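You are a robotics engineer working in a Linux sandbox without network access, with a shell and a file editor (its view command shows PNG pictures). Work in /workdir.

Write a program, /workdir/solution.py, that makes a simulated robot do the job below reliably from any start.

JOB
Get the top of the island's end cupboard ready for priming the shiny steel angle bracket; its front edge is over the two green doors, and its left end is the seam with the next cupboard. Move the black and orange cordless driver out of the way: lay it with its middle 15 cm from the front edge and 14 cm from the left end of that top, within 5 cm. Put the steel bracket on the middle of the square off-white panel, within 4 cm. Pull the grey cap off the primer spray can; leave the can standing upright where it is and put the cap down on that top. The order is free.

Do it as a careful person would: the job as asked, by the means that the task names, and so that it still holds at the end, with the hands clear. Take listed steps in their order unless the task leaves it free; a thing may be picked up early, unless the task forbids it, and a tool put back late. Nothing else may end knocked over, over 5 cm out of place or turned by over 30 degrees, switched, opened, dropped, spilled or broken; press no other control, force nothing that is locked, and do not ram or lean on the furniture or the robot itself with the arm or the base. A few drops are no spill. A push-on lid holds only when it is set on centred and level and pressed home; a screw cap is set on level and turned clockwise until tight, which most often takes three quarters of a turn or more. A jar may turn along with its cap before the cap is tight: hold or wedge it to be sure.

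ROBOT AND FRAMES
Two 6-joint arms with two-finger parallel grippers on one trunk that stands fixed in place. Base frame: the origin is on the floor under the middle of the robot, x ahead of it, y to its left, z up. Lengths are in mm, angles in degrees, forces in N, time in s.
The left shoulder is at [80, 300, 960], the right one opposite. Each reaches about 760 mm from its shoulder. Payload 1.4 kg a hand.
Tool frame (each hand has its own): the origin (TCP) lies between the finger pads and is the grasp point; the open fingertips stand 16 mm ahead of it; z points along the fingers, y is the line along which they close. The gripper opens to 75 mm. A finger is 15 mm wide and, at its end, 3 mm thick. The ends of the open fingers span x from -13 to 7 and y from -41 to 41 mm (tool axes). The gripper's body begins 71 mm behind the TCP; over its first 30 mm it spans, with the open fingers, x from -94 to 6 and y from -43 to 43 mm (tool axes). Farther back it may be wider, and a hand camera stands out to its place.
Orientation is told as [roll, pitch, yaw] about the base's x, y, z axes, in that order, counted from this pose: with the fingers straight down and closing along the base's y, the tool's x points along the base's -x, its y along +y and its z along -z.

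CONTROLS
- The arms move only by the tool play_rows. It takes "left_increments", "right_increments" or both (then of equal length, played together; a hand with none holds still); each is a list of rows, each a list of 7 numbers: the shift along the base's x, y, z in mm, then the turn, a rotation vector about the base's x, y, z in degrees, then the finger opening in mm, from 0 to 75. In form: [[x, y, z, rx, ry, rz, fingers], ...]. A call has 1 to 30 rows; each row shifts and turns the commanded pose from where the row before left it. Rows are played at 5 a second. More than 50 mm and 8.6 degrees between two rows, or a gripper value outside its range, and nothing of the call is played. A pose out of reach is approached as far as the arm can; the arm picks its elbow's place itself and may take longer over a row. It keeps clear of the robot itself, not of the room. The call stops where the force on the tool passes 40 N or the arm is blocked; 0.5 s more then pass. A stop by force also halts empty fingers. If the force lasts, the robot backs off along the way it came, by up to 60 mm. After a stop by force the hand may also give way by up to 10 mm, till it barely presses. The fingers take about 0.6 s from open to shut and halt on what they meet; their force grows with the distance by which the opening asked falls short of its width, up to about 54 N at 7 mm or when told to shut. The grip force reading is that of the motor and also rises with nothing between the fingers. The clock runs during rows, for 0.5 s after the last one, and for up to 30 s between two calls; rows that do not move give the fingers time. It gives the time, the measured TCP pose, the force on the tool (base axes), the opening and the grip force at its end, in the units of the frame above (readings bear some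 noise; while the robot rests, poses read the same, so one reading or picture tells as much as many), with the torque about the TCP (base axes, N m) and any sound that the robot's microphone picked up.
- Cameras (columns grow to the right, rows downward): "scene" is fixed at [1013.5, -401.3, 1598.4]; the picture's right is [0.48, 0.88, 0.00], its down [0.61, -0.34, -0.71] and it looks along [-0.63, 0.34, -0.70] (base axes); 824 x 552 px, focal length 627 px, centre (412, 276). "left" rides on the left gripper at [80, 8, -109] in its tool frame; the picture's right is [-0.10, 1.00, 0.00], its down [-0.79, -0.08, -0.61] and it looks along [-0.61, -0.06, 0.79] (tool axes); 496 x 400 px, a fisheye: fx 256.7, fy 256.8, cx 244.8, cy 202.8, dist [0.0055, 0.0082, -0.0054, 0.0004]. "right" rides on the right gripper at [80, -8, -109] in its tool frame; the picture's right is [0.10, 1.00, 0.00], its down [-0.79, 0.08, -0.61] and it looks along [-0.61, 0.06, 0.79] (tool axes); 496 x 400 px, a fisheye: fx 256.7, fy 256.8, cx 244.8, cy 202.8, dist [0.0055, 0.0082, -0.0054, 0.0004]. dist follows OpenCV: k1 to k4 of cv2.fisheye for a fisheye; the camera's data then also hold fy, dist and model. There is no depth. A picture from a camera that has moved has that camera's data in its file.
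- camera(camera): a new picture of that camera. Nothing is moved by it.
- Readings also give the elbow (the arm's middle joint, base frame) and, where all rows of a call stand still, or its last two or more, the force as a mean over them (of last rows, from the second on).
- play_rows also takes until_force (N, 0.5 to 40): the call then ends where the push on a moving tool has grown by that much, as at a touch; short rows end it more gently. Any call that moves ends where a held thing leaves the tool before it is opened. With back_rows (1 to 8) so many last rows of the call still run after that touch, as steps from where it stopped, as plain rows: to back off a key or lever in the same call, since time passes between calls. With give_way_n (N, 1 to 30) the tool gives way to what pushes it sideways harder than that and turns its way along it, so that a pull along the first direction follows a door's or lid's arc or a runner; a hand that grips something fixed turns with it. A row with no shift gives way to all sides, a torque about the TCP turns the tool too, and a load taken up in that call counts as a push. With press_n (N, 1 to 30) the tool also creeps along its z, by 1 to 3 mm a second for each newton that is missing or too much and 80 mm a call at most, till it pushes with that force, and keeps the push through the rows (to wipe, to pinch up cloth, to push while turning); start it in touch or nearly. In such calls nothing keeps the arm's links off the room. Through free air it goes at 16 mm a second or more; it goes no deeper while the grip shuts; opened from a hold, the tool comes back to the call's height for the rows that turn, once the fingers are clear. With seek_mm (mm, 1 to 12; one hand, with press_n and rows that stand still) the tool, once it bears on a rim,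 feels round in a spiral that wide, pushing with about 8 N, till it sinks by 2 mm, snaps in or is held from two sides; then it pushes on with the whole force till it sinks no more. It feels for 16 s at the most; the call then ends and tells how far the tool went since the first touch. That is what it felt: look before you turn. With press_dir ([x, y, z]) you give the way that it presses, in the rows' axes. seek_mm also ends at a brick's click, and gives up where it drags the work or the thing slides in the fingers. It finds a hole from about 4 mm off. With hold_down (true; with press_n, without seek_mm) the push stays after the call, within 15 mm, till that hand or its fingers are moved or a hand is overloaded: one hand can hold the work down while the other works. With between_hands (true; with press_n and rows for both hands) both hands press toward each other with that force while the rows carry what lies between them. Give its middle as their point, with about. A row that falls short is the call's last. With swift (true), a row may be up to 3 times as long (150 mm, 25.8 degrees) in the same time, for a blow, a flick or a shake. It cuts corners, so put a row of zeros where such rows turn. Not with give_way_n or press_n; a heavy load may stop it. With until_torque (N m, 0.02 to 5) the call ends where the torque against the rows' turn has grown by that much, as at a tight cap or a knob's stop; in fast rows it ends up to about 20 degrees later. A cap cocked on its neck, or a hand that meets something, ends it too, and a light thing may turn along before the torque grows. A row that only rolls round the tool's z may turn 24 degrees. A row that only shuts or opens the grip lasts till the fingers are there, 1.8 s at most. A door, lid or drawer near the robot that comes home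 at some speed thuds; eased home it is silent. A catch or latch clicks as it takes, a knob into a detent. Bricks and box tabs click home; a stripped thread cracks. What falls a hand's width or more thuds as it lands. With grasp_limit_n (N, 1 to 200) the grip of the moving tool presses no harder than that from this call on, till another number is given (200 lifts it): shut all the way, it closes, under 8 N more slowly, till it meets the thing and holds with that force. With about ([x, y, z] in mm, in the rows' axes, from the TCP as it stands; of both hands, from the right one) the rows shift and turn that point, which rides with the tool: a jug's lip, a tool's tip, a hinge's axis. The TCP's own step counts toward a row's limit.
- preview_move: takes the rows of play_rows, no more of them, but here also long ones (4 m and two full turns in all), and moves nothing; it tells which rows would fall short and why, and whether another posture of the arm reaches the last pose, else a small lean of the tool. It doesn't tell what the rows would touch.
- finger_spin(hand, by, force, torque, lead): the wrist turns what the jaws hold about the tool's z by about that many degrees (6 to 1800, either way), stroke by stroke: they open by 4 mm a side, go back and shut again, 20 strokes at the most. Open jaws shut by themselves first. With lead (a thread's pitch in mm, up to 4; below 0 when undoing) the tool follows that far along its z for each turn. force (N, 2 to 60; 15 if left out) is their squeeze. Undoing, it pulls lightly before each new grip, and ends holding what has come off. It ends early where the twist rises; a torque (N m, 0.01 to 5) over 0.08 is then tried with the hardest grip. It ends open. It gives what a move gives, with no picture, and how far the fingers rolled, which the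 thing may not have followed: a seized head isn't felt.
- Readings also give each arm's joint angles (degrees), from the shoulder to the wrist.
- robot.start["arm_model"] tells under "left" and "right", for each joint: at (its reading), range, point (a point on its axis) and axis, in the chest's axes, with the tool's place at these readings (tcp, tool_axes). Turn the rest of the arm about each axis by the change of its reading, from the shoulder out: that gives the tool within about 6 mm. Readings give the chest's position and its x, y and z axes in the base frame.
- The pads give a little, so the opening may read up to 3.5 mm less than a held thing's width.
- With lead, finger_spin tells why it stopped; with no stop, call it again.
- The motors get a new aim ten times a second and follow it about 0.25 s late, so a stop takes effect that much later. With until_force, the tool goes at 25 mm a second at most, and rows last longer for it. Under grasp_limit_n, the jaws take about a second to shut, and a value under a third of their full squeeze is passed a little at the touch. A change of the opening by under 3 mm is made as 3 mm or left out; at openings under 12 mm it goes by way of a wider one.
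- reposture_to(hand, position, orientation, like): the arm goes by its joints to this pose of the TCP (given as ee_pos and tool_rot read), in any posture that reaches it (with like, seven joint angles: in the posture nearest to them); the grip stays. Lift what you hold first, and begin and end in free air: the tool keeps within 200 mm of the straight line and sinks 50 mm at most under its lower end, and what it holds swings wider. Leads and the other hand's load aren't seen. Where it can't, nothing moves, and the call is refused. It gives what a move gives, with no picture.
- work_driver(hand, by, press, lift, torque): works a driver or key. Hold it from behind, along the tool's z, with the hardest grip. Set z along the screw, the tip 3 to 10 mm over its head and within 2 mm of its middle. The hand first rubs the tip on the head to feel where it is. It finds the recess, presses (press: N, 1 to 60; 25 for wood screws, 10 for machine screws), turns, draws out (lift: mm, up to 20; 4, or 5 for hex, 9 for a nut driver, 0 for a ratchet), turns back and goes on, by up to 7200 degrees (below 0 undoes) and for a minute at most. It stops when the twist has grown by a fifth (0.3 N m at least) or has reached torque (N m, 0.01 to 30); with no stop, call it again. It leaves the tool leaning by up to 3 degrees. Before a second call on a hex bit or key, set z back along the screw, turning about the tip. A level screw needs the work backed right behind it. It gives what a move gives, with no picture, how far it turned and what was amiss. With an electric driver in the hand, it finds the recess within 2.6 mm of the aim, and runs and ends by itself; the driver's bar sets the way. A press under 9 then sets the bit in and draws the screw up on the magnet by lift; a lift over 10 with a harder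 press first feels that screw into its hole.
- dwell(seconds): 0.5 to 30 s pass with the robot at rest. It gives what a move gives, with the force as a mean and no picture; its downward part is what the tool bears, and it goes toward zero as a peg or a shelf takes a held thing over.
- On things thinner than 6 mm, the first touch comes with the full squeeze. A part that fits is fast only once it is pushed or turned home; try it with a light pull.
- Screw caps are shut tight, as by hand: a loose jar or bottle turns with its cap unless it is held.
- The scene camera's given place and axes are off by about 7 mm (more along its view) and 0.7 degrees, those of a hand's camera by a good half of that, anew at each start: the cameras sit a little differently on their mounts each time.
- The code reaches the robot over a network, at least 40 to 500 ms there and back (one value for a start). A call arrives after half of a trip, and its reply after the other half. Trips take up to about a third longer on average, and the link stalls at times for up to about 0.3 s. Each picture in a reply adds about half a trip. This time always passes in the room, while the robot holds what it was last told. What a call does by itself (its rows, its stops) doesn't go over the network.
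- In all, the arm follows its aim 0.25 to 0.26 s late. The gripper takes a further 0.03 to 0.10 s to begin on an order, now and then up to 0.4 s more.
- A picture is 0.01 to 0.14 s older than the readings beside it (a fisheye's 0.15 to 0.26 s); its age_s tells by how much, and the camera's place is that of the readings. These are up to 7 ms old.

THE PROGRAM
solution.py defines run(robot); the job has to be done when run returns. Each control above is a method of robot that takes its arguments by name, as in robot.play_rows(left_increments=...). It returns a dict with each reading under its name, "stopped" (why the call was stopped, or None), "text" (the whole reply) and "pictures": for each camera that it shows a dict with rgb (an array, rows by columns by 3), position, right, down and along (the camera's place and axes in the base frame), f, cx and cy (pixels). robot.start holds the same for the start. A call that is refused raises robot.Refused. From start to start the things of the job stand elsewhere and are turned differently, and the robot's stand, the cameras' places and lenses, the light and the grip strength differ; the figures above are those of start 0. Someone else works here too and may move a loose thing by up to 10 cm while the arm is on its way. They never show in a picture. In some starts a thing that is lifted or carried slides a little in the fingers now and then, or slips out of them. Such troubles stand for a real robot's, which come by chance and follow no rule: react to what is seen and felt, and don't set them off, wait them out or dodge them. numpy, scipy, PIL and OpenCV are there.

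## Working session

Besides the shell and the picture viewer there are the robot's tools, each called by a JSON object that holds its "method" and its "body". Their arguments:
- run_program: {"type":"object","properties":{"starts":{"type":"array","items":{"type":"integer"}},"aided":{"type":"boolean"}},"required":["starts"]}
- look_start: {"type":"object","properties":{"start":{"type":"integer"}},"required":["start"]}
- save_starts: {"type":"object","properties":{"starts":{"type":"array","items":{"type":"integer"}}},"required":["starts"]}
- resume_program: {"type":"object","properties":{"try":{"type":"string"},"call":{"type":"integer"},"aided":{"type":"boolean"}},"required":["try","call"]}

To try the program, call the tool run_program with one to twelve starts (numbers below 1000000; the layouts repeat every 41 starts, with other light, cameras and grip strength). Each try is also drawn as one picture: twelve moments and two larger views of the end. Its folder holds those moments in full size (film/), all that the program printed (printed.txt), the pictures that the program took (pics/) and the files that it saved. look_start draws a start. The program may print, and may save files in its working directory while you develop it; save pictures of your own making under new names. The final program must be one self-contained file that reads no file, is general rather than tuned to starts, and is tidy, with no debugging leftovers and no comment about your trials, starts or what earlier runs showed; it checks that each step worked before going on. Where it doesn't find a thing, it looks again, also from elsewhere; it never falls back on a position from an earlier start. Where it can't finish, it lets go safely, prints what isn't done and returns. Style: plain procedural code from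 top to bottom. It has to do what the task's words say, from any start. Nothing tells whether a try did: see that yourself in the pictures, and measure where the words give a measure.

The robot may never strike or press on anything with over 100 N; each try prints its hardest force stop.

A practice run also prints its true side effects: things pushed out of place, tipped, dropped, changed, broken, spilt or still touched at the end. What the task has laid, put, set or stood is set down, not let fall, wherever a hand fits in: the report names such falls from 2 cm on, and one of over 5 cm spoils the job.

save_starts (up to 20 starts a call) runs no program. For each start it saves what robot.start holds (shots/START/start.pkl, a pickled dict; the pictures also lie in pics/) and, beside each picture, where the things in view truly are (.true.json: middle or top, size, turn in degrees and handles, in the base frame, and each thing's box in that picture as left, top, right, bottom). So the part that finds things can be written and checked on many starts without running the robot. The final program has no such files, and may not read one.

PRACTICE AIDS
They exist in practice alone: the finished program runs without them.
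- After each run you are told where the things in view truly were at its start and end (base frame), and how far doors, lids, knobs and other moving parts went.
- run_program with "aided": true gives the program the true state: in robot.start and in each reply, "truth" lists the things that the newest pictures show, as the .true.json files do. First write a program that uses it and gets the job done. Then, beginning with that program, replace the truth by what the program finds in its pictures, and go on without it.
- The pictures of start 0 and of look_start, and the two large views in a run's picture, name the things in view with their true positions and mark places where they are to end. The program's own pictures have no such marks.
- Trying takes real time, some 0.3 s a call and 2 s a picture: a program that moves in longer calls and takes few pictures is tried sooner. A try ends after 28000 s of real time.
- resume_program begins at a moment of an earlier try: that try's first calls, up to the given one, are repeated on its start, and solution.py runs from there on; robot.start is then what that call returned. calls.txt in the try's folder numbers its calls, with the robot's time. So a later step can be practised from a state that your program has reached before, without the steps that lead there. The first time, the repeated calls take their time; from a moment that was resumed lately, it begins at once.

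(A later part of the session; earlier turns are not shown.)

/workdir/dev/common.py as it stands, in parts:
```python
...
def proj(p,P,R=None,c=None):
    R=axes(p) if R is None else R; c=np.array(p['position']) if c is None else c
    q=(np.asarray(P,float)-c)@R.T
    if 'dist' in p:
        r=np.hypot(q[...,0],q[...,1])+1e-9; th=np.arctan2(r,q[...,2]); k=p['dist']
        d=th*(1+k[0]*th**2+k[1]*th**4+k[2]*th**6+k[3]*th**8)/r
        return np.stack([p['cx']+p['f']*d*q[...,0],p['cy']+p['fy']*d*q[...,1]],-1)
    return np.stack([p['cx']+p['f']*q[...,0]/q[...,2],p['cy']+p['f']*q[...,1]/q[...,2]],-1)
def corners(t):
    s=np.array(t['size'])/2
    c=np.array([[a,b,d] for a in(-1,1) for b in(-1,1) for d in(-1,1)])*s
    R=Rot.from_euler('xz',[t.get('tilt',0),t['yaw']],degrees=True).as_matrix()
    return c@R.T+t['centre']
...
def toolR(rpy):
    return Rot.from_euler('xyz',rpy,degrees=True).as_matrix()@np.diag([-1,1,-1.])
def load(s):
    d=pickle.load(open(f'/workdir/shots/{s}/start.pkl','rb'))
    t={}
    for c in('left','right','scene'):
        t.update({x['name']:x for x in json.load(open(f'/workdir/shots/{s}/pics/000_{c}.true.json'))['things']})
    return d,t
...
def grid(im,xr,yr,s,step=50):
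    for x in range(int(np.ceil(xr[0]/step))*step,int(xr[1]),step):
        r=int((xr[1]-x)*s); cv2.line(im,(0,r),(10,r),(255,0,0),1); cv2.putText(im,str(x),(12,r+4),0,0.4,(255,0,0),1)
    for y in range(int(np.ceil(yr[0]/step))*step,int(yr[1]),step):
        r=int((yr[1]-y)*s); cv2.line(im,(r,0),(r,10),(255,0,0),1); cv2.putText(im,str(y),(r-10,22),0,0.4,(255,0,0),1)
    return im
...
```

{"method": "run_program", "body": {"starts": [0], "aided": true}}

```text
start 0: the program ran to its end; ended at 62 s after 43 calls; force stops 0; side effects: none; picture: runs/003_start0/film.png
truly, at the start (base frame, mm): cordless driver middle [389.0, 55.0, 903.0], turned -18.0 degrees; island end cupboard top top [450.0, -43.0, 870.0], turned -90.0 degrees; steel bracket middle [345.0, -161.0, 895.0], turned -94.0 degrees; primed panel middle [489.0, -254.0, 879.0], turned 89.0 degrees; spray can middle [576.0, -17.0, 959.0], turned -80.0 degrees; tool battery middle [437.0, 163.0, 908.0], turned -18.0 degrees; battery one release catch middle [491.0, 143.0, 907.0], turned to -0.0 degrees (shut 0.0, open 12.0); cordless driver trigger middle [413.0, 37.0, 902.0], slid to -0.0 (shut 0.0, open 9.0); cordless driver direction switch middle [329.0, -24.0, 899.0], slid to 0.0 (shut 0.0, open 14.0); cordless driver chuck middle [462.0, -28.0, 900.0], turned to 0.0 degrees (shut 0.0, open 360.0); lid middle [576.0, -17.0, 1043.0], turned -80.0 degrees
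truly, at the end (base frame, mm): cordless driver middle [389.0, 55.0, 903.0], turned -18.0 degrees; island end cupboard top top [450.0, -43.0, 870.0], turned -90.0 degrees; steel bracket middle [345.0, -161.0, 895.0], turned -94.0 degrees; primed panel middle [489.0, -254.0, 879.0], turned 89.0 degrees; spray can middle [576.0, -17.0, 959.0], turned -80.0 degrees; lid middle [576.0, -17.0, 1043.0], turned -80.0 degrees; battery one release catch middle [491.0, 143.0, 907.0], turned to -0.0 degrees (shut 0.0, open 12.0); cordless driver chuck middle [462.0, -28.0, 900.0], turned to 0.0 degrees (shut 0.0, open 360.0); tool battery middle [437.0, 163.0, 908.0], turned -18.0 degrees; cordless driver trigger middle [413.0, 37.0, 902.0], slid to -0.0 (shut 0.0, open 9.0)
truly, parts that move: battery one release catch turns from 0 (shut) to 12 (open) degrees: -0 at the start, -0 to -0 on the way, -0 at the end; cordless driver trigger slides from 0 (shut) to 9 (open) mm: -0 at the start, -0 to -0 on the way, -0 at the end; cordless driver direction switch slides from 0 (shut) to 14 (open) mm: 0 at the start, 0 to 0 on the way, 0 at the end; cordless driver chuck turns from 0 (shut) to 360 (open) degrees: 0 at the start, 0 to 0 on the way, 0 at the end
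] F [-0.9, 0.8, -1.4] T [-0.01, -0.01, -0.08] w 75.0 0.0 q [0.0, 0.8, 0.0, 82.8, 68.2, 88.7, 1.4] None []
 right t 27.3 cmd [ 400. -300. 1020.] err [-4.8  3.6  9.9] rot [ 1.4 -4.1 -1.2] F [-5.6, 0.8, -3.0] T [0.01, -0.03, -0.03] w 75.0 0.1 q [-0.2, 21.9, 0.0, 66.2, 87.7, 88.7, 1.2] None []
 right t 29.6 cmd [ 340. -220. 1000.] err [-1.1  3.1 10.4] rot [ 2.  -3.7 -0.5] F [3.2, -0.3, 1.3] T [0.02, 0.01, 0.07] w 75.0 0.2 q [17.1, -7.9, 0.0, 105.6, 59.0, 95.2, 16.8] None []
 right t 31.5 cmd [ 340. -220.  960.] err [-1.3  3.6 10.8] rot [ 2.  -3.8 -0.5] F [2.5, 1.0, 2.3] T [0.0, 0.0, 0.05] w 75.0 0.0 q [17.2, -8.2, 0.0, 114.9, 50.0, 95.3, 17.0] None []
 right t 34.1 cmd [ 340. -350. 1030.] err [-4.4  4.   8.6] rot [ 1.7 -4.1 -1.2] F [-2.3, 1.6, -2.6] T [-0.01, -0.03, -0.06] w 75.0 0.0 q [-11.5, -9.3, 0.0, 100.3, 65.5, 84.2, -8.8] None []
 left t 36.0 cmd [ 400.  250. 1030.] err [0.9 3.3 1.7] rot [-0.2 -0.2 -0.3] F [-7.8, 1.1, -5.2] T [0.0, -0.06, -0.06] w 75.0 0.0 q [7.1, 23.3, 0.0, 63.7, 87.8, 90.4, 6.7] None []
 left t 37.7 cmd [ 400.  120. 1030.] err [-3.2 89.1  0. ] rot [-0.3 -0.3 13. ] F [-5.1, 1.1, -2.4] T [-0.02, 0.02, -0.03] w 75.0 0.0 q [14.4, 24.2, 0.0, 62.9, 87.5, 90.5, 7.4] None []
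 left t 42.1 cmd [ 400.   90. 1020.] err [ 2.4 88.2 -4.7] rot [-0.5 -0.7 14. ] F [4.6, -1.8, 3.2] T [0.01, 0.01, 0.05] w 75.0 0.1 q [26.0, 24.1, 0.0, 67.1, 87.9, 89.9, -68.0] None []
 left t 44.7 cmd [392.  66. 975.] err [ 0.9 90.  -4.4] rot [-0.5 -0.5 13.1] F [3.9, -2.3, 0.1] T [0.04, 0.02, -0.05] w 75.0 0.0 q [29.7, 23.2, 0.0, 78.6, 77.5, 89.9, -65.3] None []
 left t 47.4 cmd [ 392.   66. 1020.] err [-2.8 91.4 -2.4] rot [-0.8 -0.9 13.1] F [-1.3, 2.2, -2.9] T [-0.02, -0.01, -0.05] w 75.0 0.1 q [29.8, 23.3, 0.0, 67.7, 87.9, 89.9, -65.2] None []
 left t 50.9 cmd [ 400.  200. 1080.] err [ 0.1 89.5 -3.4] rot [-5.9  7.3  9.2] F [3.0, 1.5, 2.5] T [0.03, 0.04, 0.02] w 75.0 0.1 q [-14.0, -2.3, 0.0, 92.7, 61.1, 47.3, -39.2] None []
 left t 53.6 cmd [ 530.   60. 1050.] err [-2.9 90.3  0. ] rot [-6.1 10.4  5.9] F [-3.8, 0.4, -0.6] T [0.02, 0.07, 0.07] w 75.0 0.0 q [3.4, 15.2, 0.0, 94.8, 12.6, 39.7, -13.4] None []
 right t 57.6 cmd [ 440. -220. 1020.] err [-6.1  1.6 10.1] rot [ 4.3  0.2 -0.2] F [-1.2, -1.2, 0.4] T [-0.02, 0.1, -0.08] w 75.0 0.0 q [-5.9, -0.6, 0.0, 109.5, 32.7, 34.5, -43.5] None []
 right t 60.4 cmd [ 535.  -88. 1010.] err [-6.9  1.6  8.2] rot [ 4.  -0.2  1.2] F [-3.7, -2.3, -1.2] T [-0.03, 0.04, 0.08] w 75.0 0.0 q [11.8, 17.6, 0.0, 103.0, -6.0, 42.6, -16.8] None []
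```

```bash
cd /workdir/runs/003_start0; ls . pics | head -90 | tr '\n' ' '; head -c 4500 printed.txt; head -20 calls.txt | cut -c1-200
```

```text
.: calls.txt film film.png log.pkl pics printed.txt solution.py  pics: 000_left.json 000_left.png 000_right.json 000_right.png 000_scene.json 000_scene.png 002_right.json 002_right.png 005_scene.json 005_scene.png 006_right.json 006_right.png 008_scene.json 008_scene.png 009_right.json 009_right.png 011_scene.json 011_scene.png 012_right.json 012_right.png 014_scene.json 014_scene.png 015_right.json 015_right.png 017_right.json 017_right.png 020_right.json 020_right.png 022_right.json 022_right.png 025_right.json 025_right.png 028_left.json 028_left.png 031_left.json 031_left.png 033_left.json 033_left.png 034_scene.json 034_scene.png 036_left.json 036_left.png 037_scene.json 037_scene.png 041_left.json 041_left.png 043_left.json 043_left.png 046_right.json 046_right.png 048_right.json 048_right.png 049_scene.json 049_scene.png  right t 1.9 cmd [ 300. -350. 1060.] err [-1.7 -1.3 -1.5] rot [-0.2  0.4  0.4] F [0.0, -0.9, 2.0] T [0.0, -0.01, 0.07] w 75.0 0.0 q [-13.5, -11.3, 0.0, 96.2, 76.9, 82.3, -22.6] None []
clock: 1.9
left_ee_pos: [305.3, 302.1, 1033.4]
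left_tool_rot: [0.2, -0.1, 0.0]
left_wrist_force: [0.7, 0.0, 0.5]
left_mean force: [0.26, -0.15, 0.14]
left_torque: [-0.02, -0.01, 0.0]
left_width: 75.0
left_gripper_force: 0.1
left_joint angles: [-0.3, 4.7, 0.0, 87.4, 87.7, 90.2, -0.3]
left_elbow: [101.9, 300.1, 1223.1]
right_ee_pos: [298.3, -351.3, 1058.5]
right_tool_rot: [-0.1, -19.6, 10.4]
right_wrist_force: [0.0, -0.9, 2.0]
right_mean force: [2.91, -1.61, 3.12]
right_torque: [0.0, -0.01, 0.07]
right_width: 75.0
right_gripper_force: 0.0
right_joint angles: [-13.5, -11.3, 0.0, 96.2, 76.9, 82.3, -22.6]
right_elbow: [29.0, -292.9, 1219.0]
right joints allow a turn about the tool's z of: [150.0, -100.0]
chest position: [0.0, -0.2, 960.0]
chest axes: [[1.0, 0.0, 0.0], [0.0, 1.0, 0.0], [0.0, 0.0, 1.0]]
['stopped', 'text', 'clock', 'left_ee_pos', 'left_tool_rot', 'left_wrist_force', 'left_mean force', 'left_torque', 'left_width', 'left_gripper_force', 'left_joint angles', 'left_elbow', 'right_ee_pos', 'right_tool_rot', 'right_wrist_force', 'right_mean force', 'right_torque', 'right_width', 'right_gripper_force', 'right_joint angles', 'right_elbow', "right joints allow a turn about the tool's z of", 'chest position', 'chest axes', 'truth', 'pictures']
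taken
['stopped', 'text', 'taken', 'truth', 'pictures']
 right t 5.6 cmd [ 470. -230. 1150.] err [ 1.7 -3.2  4.7] rot [-0.3 -0.4 -0.5] F [0.9, -0.7, 1.4] T [-0.05, 0.05, -0.05] w 75.0 0.1 q [-6.3, -11.0, 0.0, 109.0, 6.0, 45.1, -10.6] None []
 right t 9.5 cmd [ 470. -200. 1150.] err [-0.7 -1.8  4. ] rot [ 0.3  0.  -0.4] F [0.1, -0.3, 2.2] T [0.0, 0.05, -0.05] w 75.0 0.2 q [-5.7, -9.6, 0.0, 121.7, -22.8, 24.7, -44.2] None []
 right t 14.4 cmd [ 470. -200. 1150.] err [-1.7  2.5 -1.1] rot [-0.2  0.2  0.1] F [-2.6, 0.3, -0.7] T [-0.03, 0.0, -0.01] w 75.0 0.1 q [-9.2, 3.1, 0.0, 110.2, -22.6, 20.7, 44.4] None []
 right t 19.6 cmd [ 560. -330. 1200.] err [-3.   3.8 -3.4] rot [0.9 2.7 2.4] F [-3.9, -1.7, 0.5] T [0.01, 0.12, 0.04] w 75.0 0.0 q [5.6, 13.6, 0.0, 122.2, -86.4, 111.9, -18.2] None []
 right t 24.9 cmd [ 400. -300. 1080.] err [-4.4  4.5 -1.5] rot [ 1.9  1.8 -0.6] F [-0.9, 0.8, -1.4] T [-0.01, -0.01, -0.08] w 75.0 0.0 q [0.0, 0.8, 0.0, 82.8, 68.2, 88.7, 1.4] None []
 right t 27.3 cmd [ 400. -300. 1020.] err [-4.8  3.6  9.9] rot [ 1.4 -4.1 -1.2] F [-5.6, 0.8, -3.0] T [0.01, -0.03, -0.03] w 75.0 0.1 q [-0.2, 21.9, 0.0, 66.2, 87.7, 88.7, 1.2] None []
 right t 29.6 cmd [ 340. -220. 1000.] err [-1.1  3.1 10.4] rot [ 2.  -3.7 -0.5] F [3.2, -0.3, 1.3] T [0.02, 0.01, 0.07] w 75.0 0.2 q [17.1, -7.9, 0.0, 105.6, 59.0, 95.2, 16.8] None []
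 right t 31.5 cmd [ 340. -220.  960.] err [-1.3  3.6 10.8] rot [ 2.  -3.8 -0.5] F [2.5, 1.0, 2.3] T [0.0, 0.0, 0.05] w 75.0 0.0 q [17.2, -8.2, 0.0, 114.9, 50.0, 95.3, 17.0] None []
 right t 34.1 cmd [ 340. -350. 1030.] err [-4.4  4.   8.6] rot [ 1.7 -4.1 -1.2] F [-2.3, 1.6, -2.6] T [-0.01, -0.03, -0.06] w 75.0 0.0 q [-11.5, -9.3, 0.0, 100.3, 65.5, 84.2, -8.8] None []
 left t 36.0 cmd [ 400.  250. 1030.] err [0.9 3.3 1.7] rot [-0.2 -0.2 -0.3] F [-7.8, 1.1, -5.2] T [0.0, -0.06, -0.06] w 75.0 0.0 q [7.1, 23.3, 0.0, 63.7, 87.8, 90.4, 6.7] None []
 left t 37.7 cmd [ 400.  120. 1030.] err [-3.2 89.1  0. ] rot [-0.3 -0.3 13. ] F [-5.1, 1.1, -2.4] T [-0.02, 0.02, -0.03] w 75.0 0.0 q [14.4, 24.2, 0.0, 62.9, 87.5, 90.5, 7.4] None []
 left t 42.1 cmd [ 400.   90. 1020.] err [ 2.4 88.2 -4.7] rot [-0.5 -0.7 14. ] F [4.6, -1.8, 3.2] T [0.01, 0.01, 0.05] w 75.0 0.1 q [26.0, 24.1, 0.0, 67.1, 87.9, 89.9, -68.0] None []
 left t 44.7 cmd [392.  66. 975.] err [ 0.9 90.  -4.4] rot [-0.5 -0.5 13.1] F [3.9, -2.3, 0.1] T [0.04, 0.02, -0.05] w 75.0 0.0 q [29.7, 23.2, 0.0, 78.6, 77.5, 89.9, -65.3] None []
 left t 47.4 cmd [ 392.   66. 1020.] err [-2.8 91.4 -2.4] rot [-0.8 -0.9 13.1] F [-1.3, 2.2, -2.9] T [-0.02, -0.01, -0.05] w 75.0 0.1 q [29.8, 23.3, 0.0, 67.7, 87.9, 89.9, -65.2] None []
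 left t 50.9 cmd [ 400.  200. 1080.] err [ 0.1 89.5 -3.4] rot [-5.9  7.3  9.2] F [3.0, 1.5, 2.5] T [0.03, 0.04, 0.02] w 75.0 0.1 q [-14.0, -2.3, 0.0, 92.7, 61.1, 47.3, -39.2] None []
 left t 53.6 cmd [ 530.   60. 1050.] err [-2.9 90.3  0. ] rot [-6.1 10.4  5.9] F [-3.8, 0.4, -0.6] T [0.02, 0.07, 0.07] w 75.0 0.0 q [3.4, 15.2, 0.0, 94.8, 12.6, 39.7, -13.4] None []
 right t 57.6 cmd [ 440. -220. 1020.] err [-6.1  1.1 1.9 s play_rows
2 2.2 s camera
3 5.6 s play_rows
4 6.0 s camera
5 6.5 s camera
6 9.5 s play_rows
7 9.8 s camera
8 10.3 s camera
9 14.4 s play_rows
10 14.7 s camera
11 15.2 s camera
12 19.6 s play_rows
13 19.9 s camera
14 20.5 s camera
15 24.9 s play_rows
16 25.3 s camera
17 27.3 s play_rows
18 27.6 s camera
19 29.6 s play_rows
20 29.9 s camera
```

```bash
cd /workdir; python3 - <<'E'
import sys; sys.path.insert(0,'/workdir/dev')
from common import *
L=pickle.load(open('runs/003_start0/log.pkl','rb'))
for i,(tag,c,r,last) in enumerate(L):
    extra=[l for l in last['text'].split('\n') if not l.startswith(('left_','right_','chest','clock'))]
    print(i,c,extra)
print(L[0][2]['text'],L[0][2]['taken'],list(L[0][2]['pictures']['right']))
print(str(L[0][2]['truth'])[:300])
ims=[]
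for i in(1,3,5,7):
    p=L[i][2]['pictures']['scene']; last=L[i][3]
    P=np.array(last['right_ee_pos']); R=toolR(last['right_tool_rot'])
    u=proj(p,P-R[:,2]*70)
    x0=int(np.clip(u[0]-150,0,524)); y0=int(np.clip(u[1]-130,0,292))
    im=cv2.resize(p['rgb'][y0:y0+260,x0:x0+300,::-1],None,fx=3,fy=3,interpolation=cv2.INTER_CUBIC)
    im=(255*(im/255.)**0.55).astype(np.uint8)
    def px(q): return tuple(((proj(p,P+R@np.array(q,float))-[x0,y0]+.5)*3).astype(int))
    for a,b in [((6,-43,-71),(6,43,-71)),((-94,-43,-71),(-94,43,-71)),((6,-43,-71),(-94,-43,-71)),((6,43,-71),(-94,43,-71)),((0,-41,16),(0,41,16))]:
        cv2.line(im,px(a),px(b),(0,0,255),1)
    cv2.circle(im,px((80,-8,-109)),5,(0,255,0),1); cv2.circle(im,px((-44,0,-166)),5,(0,255,255),1)
    ims.append(im)
cv2.imwrite('dev/c.png',np.vstack([np.hstack(ims[:2]),np.hstack(ims[2:])]))
E
```

```text
0 right ["right joints allow a turn about the tool's z of: [150.0, -100.0]"]
1 scene ["right joints allow a turn about the tool's z of: [130.0, -100.0]"]
2 right ["right joints allow a turn about the tool's z of: [130.0, -100.0]"]
3 scene ["right joints allow a turn about the tool's z of: [160.0, -70.0]"]
4 right ["right joints allow a turn about the tool's z of: [160.0, -70.0]"]
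5 scene ["right joints allow a turn about the tool's z of: [70.0, -160.0]"]
6 right ["right joints allow a turn about the tool's z of: [70.0, -160.0]"]
7 scene ['right hand out of reach, approached as far as the arm can: row 17 (row 17: joint 4 at its end (1 is at the shoulder); short by 3.0 mm and 3.0 degrees)', "right joints allow a turn about the tool's z of: [40.0, -30.0]"]
8 right ['right hand out of reach, approached as far as the arm can: row 17 (row 17: joint 4 at its end (1 is at the shoulder); short by 3.0 mm and 3.0 degrees)', "right joints allow a turn about the tool's z of: [40.0, -30.0]"]
9 right ["right joints allow a turn about the tool's z of: [120.0, -120.0]"]
10 right ['right hand out of reach, approached as far as the arm can: row 5 (row 5: joint 4 at its end (1 is at the shoulder); short by 11.0 mm and 6.0 degrees)', "right joints allow a turn about the tool's z of: [120.0, -120.0]"]
11 right ["right joints allow a turn about the tool's z of: [100.0, -140.0]"]
12 right ["right joints allow a turn about the tool's z of: [100.0, -140.0]"]
13 left ["left joints allow a turn about the tool's z of: [130.0, -110.0]"]
14 left ['left hand out of reach, approached as far as the arm can: row 2 (row 2: joint 4 at its end (1 is at the shoulder); short by 23.0 mm and 3.0 degrees)', "left joints allow a turn about the tool's z of: [130.0, -110.0]"]
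15 left ["left joints allow a turn about the tool's z of: [40.0, 0.0]"]
16 scene ["left joints allow a turn about the tool's z of: [40.0, 0.0]"]
17 left ["left joints allow a turn about the tool's z of: [50.0, -190.0]"]
18 scene ["left joints allow a turn about the tool's z of: [50.0, -190.0]"]
19 left ["left joints allow a turn about the tool's z of: [80.0, -160.0]"]
20 left ["left joints allow a turn about the tool's z of: [100.0, -130.0]"]
21 right ["right joints allow a turn about the tool's z of: [170.0, -70.0]"]
22 right ["right joints allow a turn about the tool's z of: [130.0, -100.0]"]
23 scene ["right joints allow a turn about the tool's z of: [130.0, -100.0]"]
taken  ['position', 'right', 'down', 'along', 'f', 'cx', 'cy', 'fy', 'dist', 'model', 'age_s', 'rgb']
[{'name': 'cordless driver', 'centre': [389.0, 55.0, 903.0], 'size': [145.0, 66.0, 176.0], 'yaw': -18.0, 'tilt': 88, 'foot_top_z': [866.0, 939.0]}, {'name': 'island end cupboard top', 'top': [450.0, -43.0, 870.0], 'size': [812.0, 260.0], 'yaw': -90.0}, {'name': 'steel bracket', 'centre': [345.0, -16
```

View /workdir/dev/c.png

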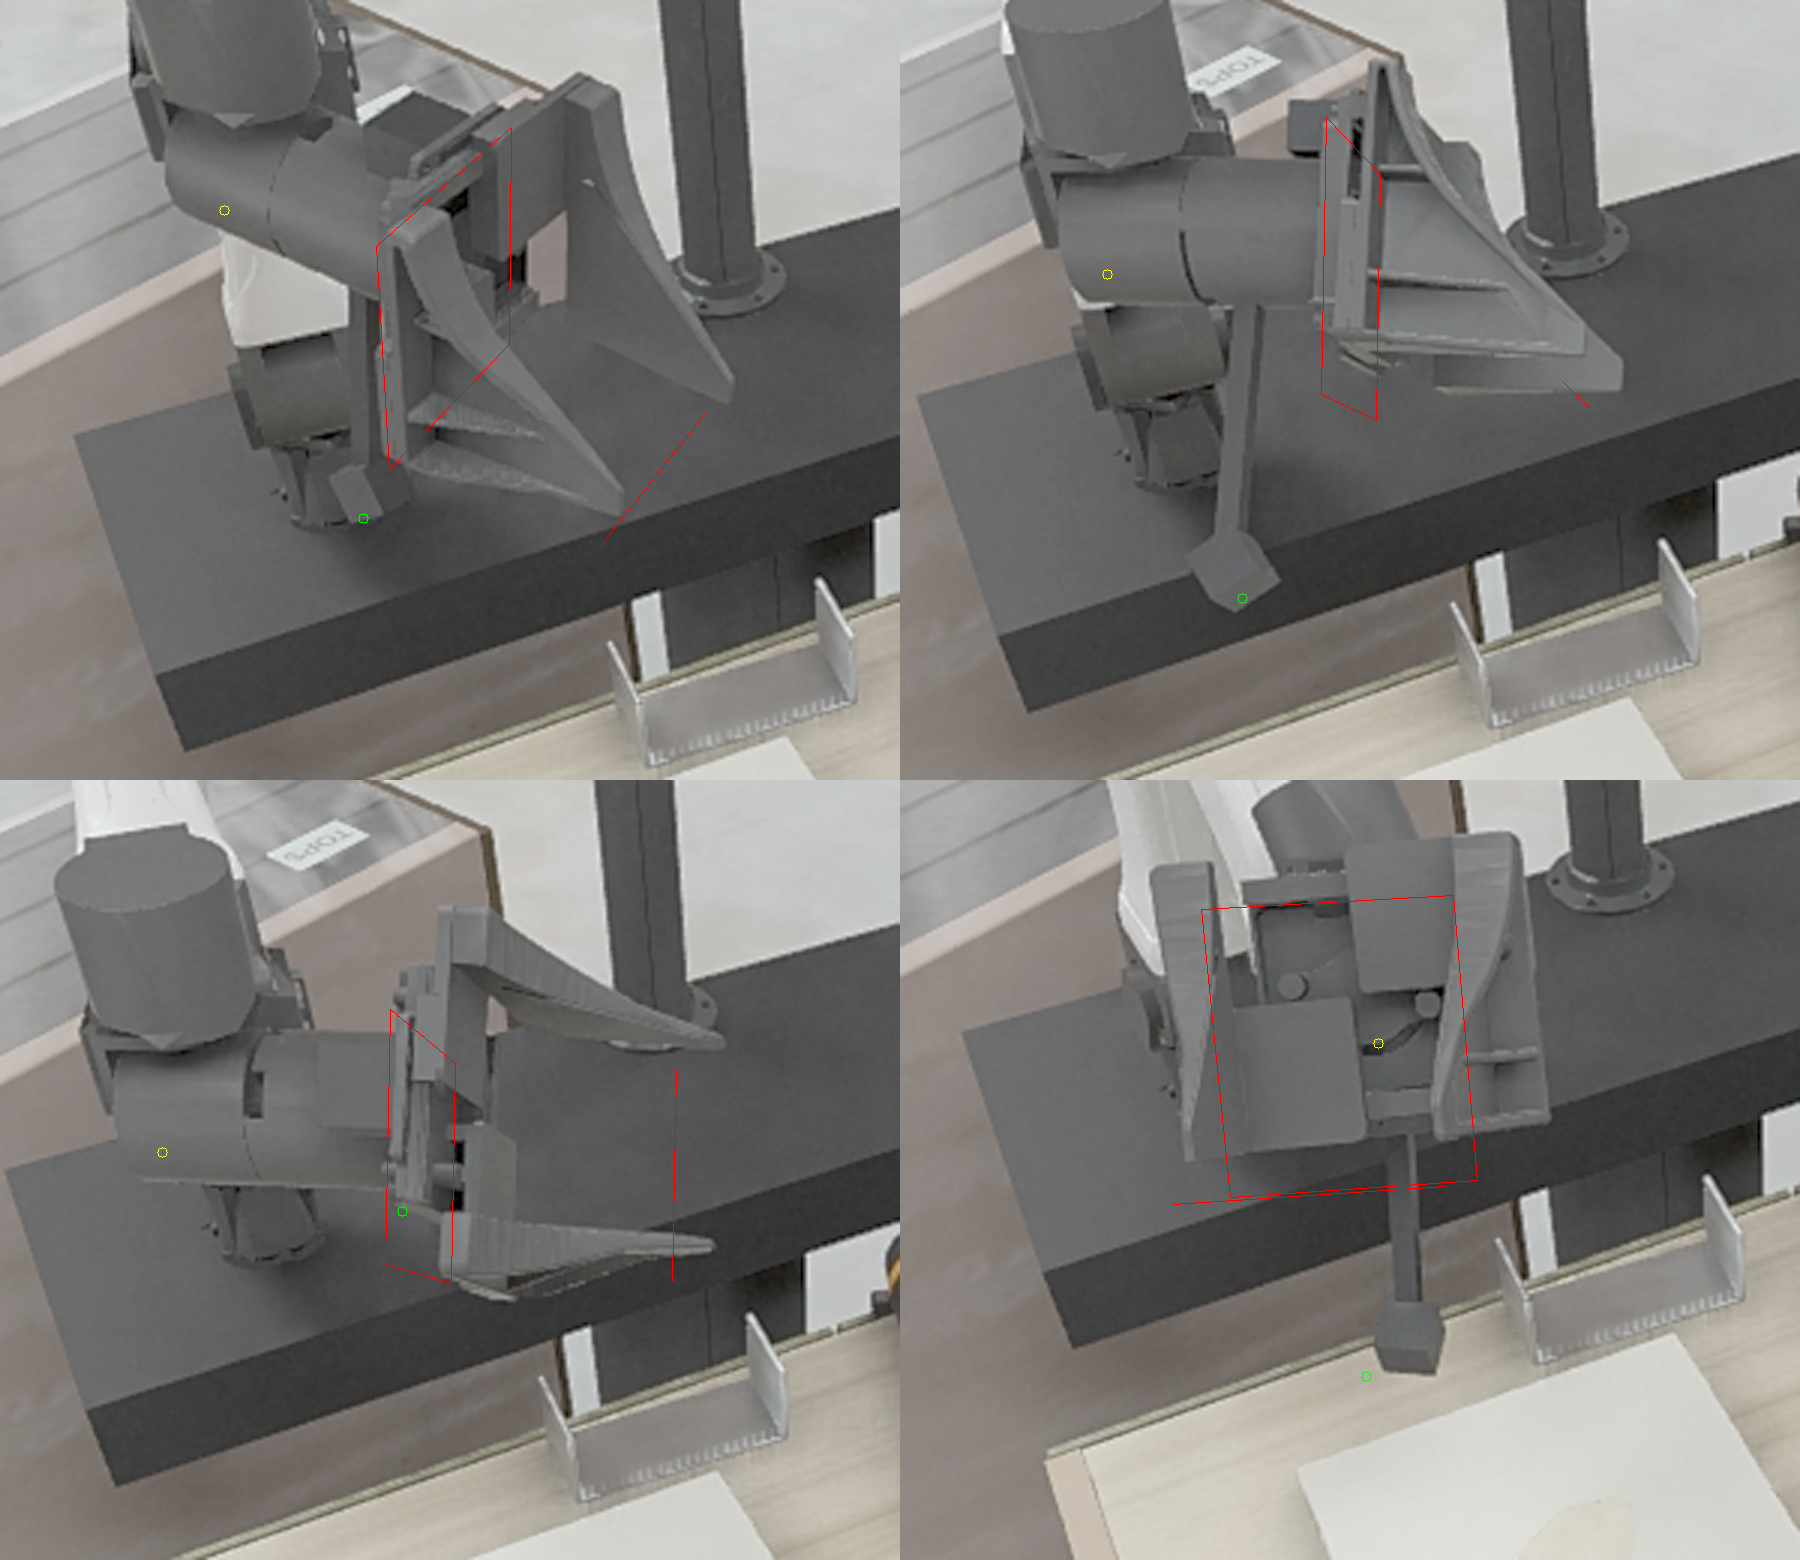

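```bash
cd /workdir; python3 - <<'E'
import sys; sys.path.insert(0,'/workdir/dev')
from common import *
L=pickle.load(open('runs/003_start0/log.pkl','rb'))
d,t=load(0)
def overlay(p,im):
    def line(a,b,col):
        u=proj(p,np.linspace(a,b,30)); cv2.polylines(im,[u.astype(np.int32)],False,col,1)
    line((300,-461,870),(300,375,870),(0,0,255)); line((600,-461,870),(600,375,870),(0,0,255)); line((300,375,870),(600,375,870),(0,0,255));line((300,-461,870),(600,-461,870),(0,0,255))
    for n in('primed panel','steel bracket'):
        c=corners(t[n])
        for a,b in((1,3),(3,7),(7,5),(5,1)): line(c[a],c[b],(255,0,0))
    a=np.linspace(0,6.3,30)
    for z in(870,1017,1068):
        cv2.polylines(im,[proj(p,np.c_[576+33*np.cos(a),-17+33*np.sin(a),a*0+z]).astype(np.int32)],False,(0,255,0),1)
ims=[]
for i in(0,2,9,10,11,12,14,15,17,20,21,22):
    c=L[i][1]; p=L[i][2]['pictures'][c]
    im=p['rgb'][:,:,::-1].copy(); overlay(p,im); cv2.putText(im,str(i),(5,25),0,0.8,(0,255,255),2)
    ims.append(im)
cv2.imwrite('dev/c.png',np.vstack([np.hstack(ims[i*4:i*4+4]) for i in range(3)]))
E
```

```text
(no output)
```

View /workdir/dev/c.png

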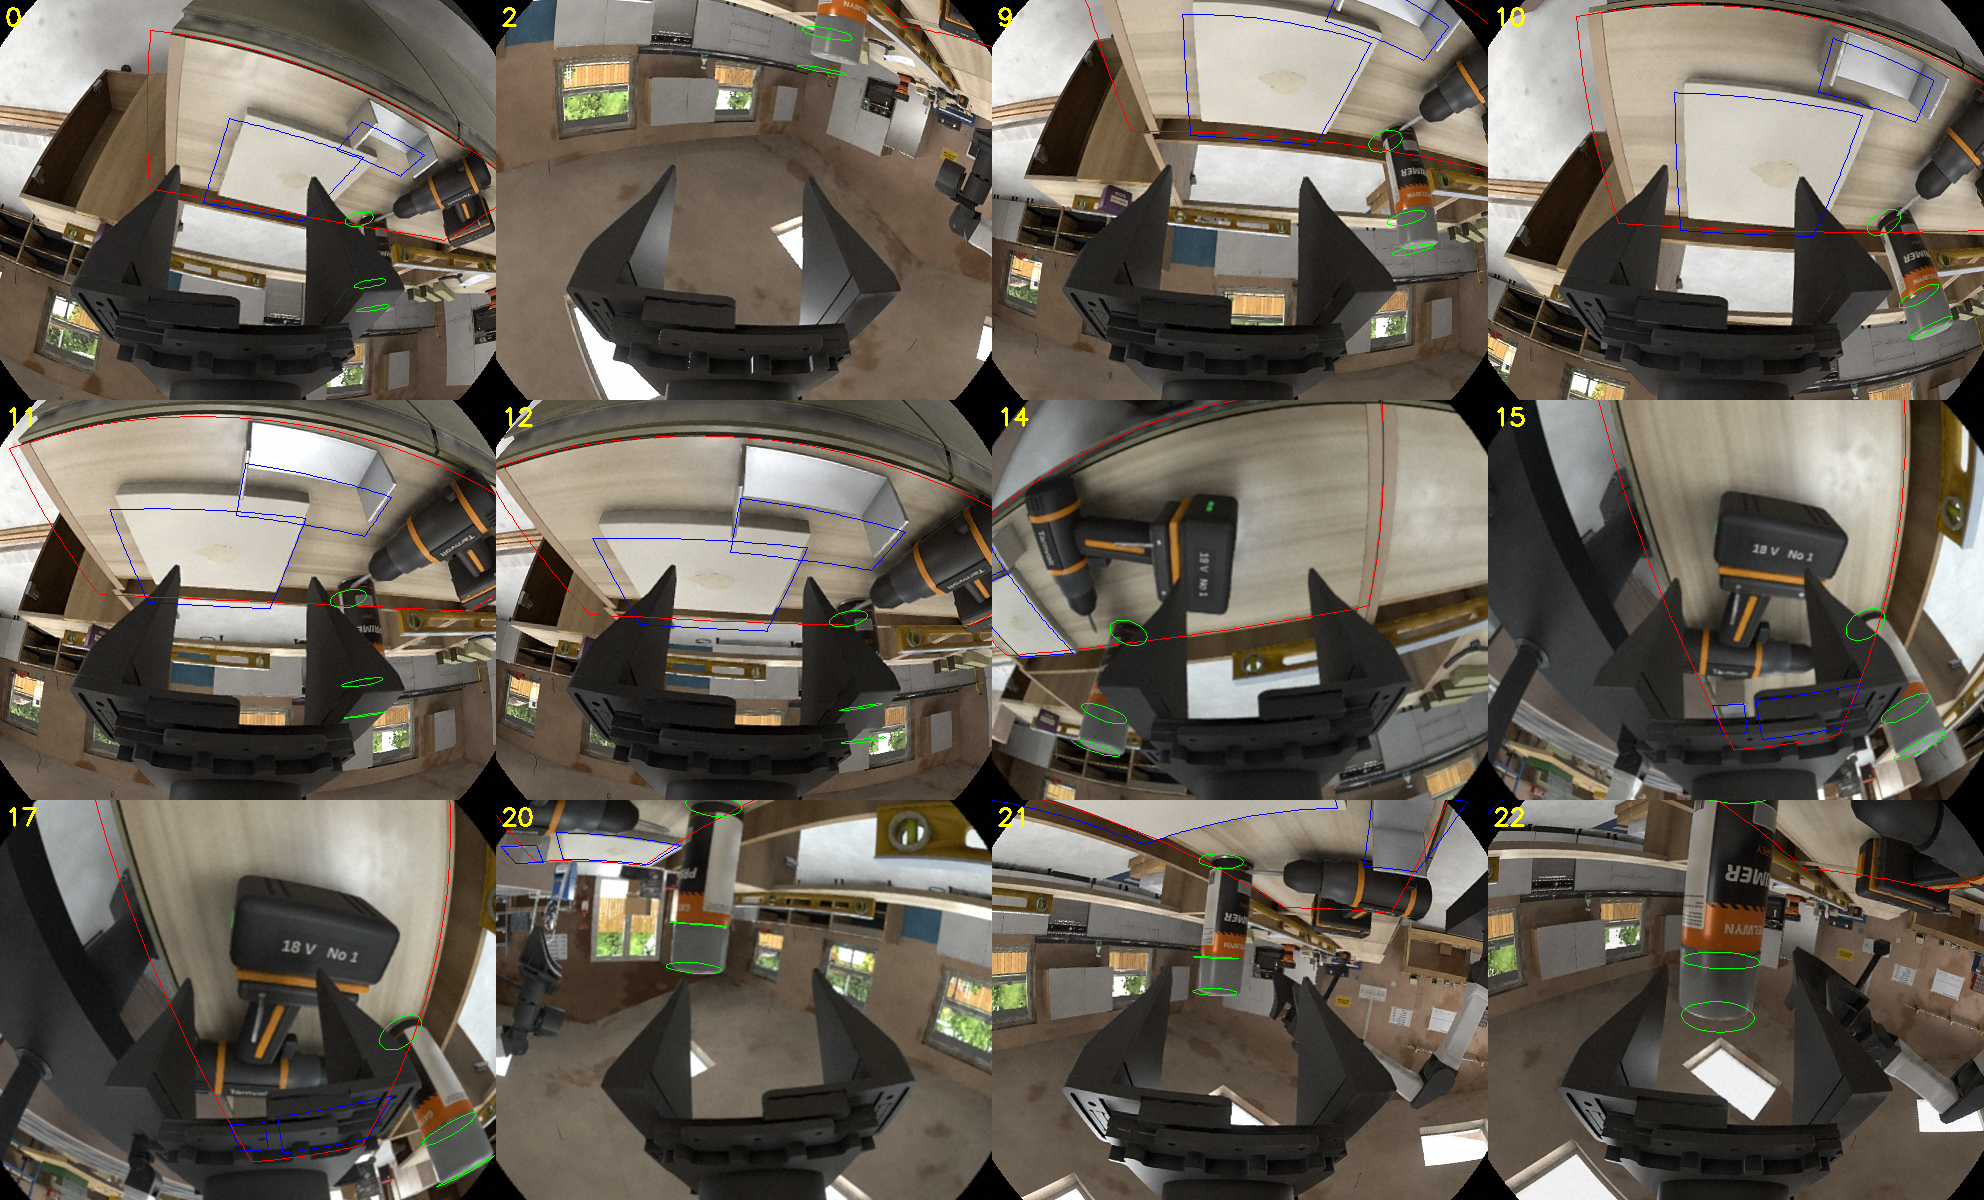

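```bash
cd /workdir; python3 - <<'E'
import sys; sys.path.insert(0,'/workdir/dev')
from common import *
ims=[]
for s,z in ((14,903),(9,903),(4,903),(12,903)):
    d,t=load(s); c=np.array(t['cordless driver']['centre']); p=d['pictures']['scene']
    k=2.5
    xs=np.arange(190,-110,-1/k); ys=np.arange(180,-120,-1/k)
    X,Y=np.meshgrid(xs,ys,indexing='ij'); a=np.radians(-18)
    P=np.stack([c[0]+X*np.cos(a)-Y*np.sin(a),c[1]+X*np.sin(a)+Y*np.cos(a),X*0+z],-1)
    u=proj(p,P).astype(np.float32)
    im=cv2.remap(np.ascontiguousarray(p['rgb'][:,:,::-1]),u[...,0],u[...,1],cv2.INTER_CUBIC)
    im=(255*(im/255.)**0.6).astype(np.uint8)
    im=grid(im,(-110,190),(-120,180),k,20)
    v=p['position']-c; v=Rot.from_euler('z',18,degrees=True).apply(v); print(s,v[:2]/v[2]*10)
    ims.append(im)
cv2.imwrite('dev/c.png',np.vstack([np.hstack(ims[:2]),np.hstack(ims[2:])]))
L=pickle.load(open('runs/003_start0/log.pkl','rb'))
a=[]
for i,(x0,x1) in((22,(150,330)),(20,(110,290)),(21,(140,320))):
    p=L[i][2]['pictures'][L[i][1]]
    a.append(cv2.resize(p['rgb'][0:260,x0:x1,::-1],None,fx=3,fy=3,interpolation=cv2.INTER_CUBIC)[::-1,::-1])
cv2.imwrite('dev/c2.png',np.hstack(a))
E
```

```text
14 [6.8 1.4]
9 [ 3.5 -6.8]
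4 [3.1 6.4]
12 [9.  4.4]
```

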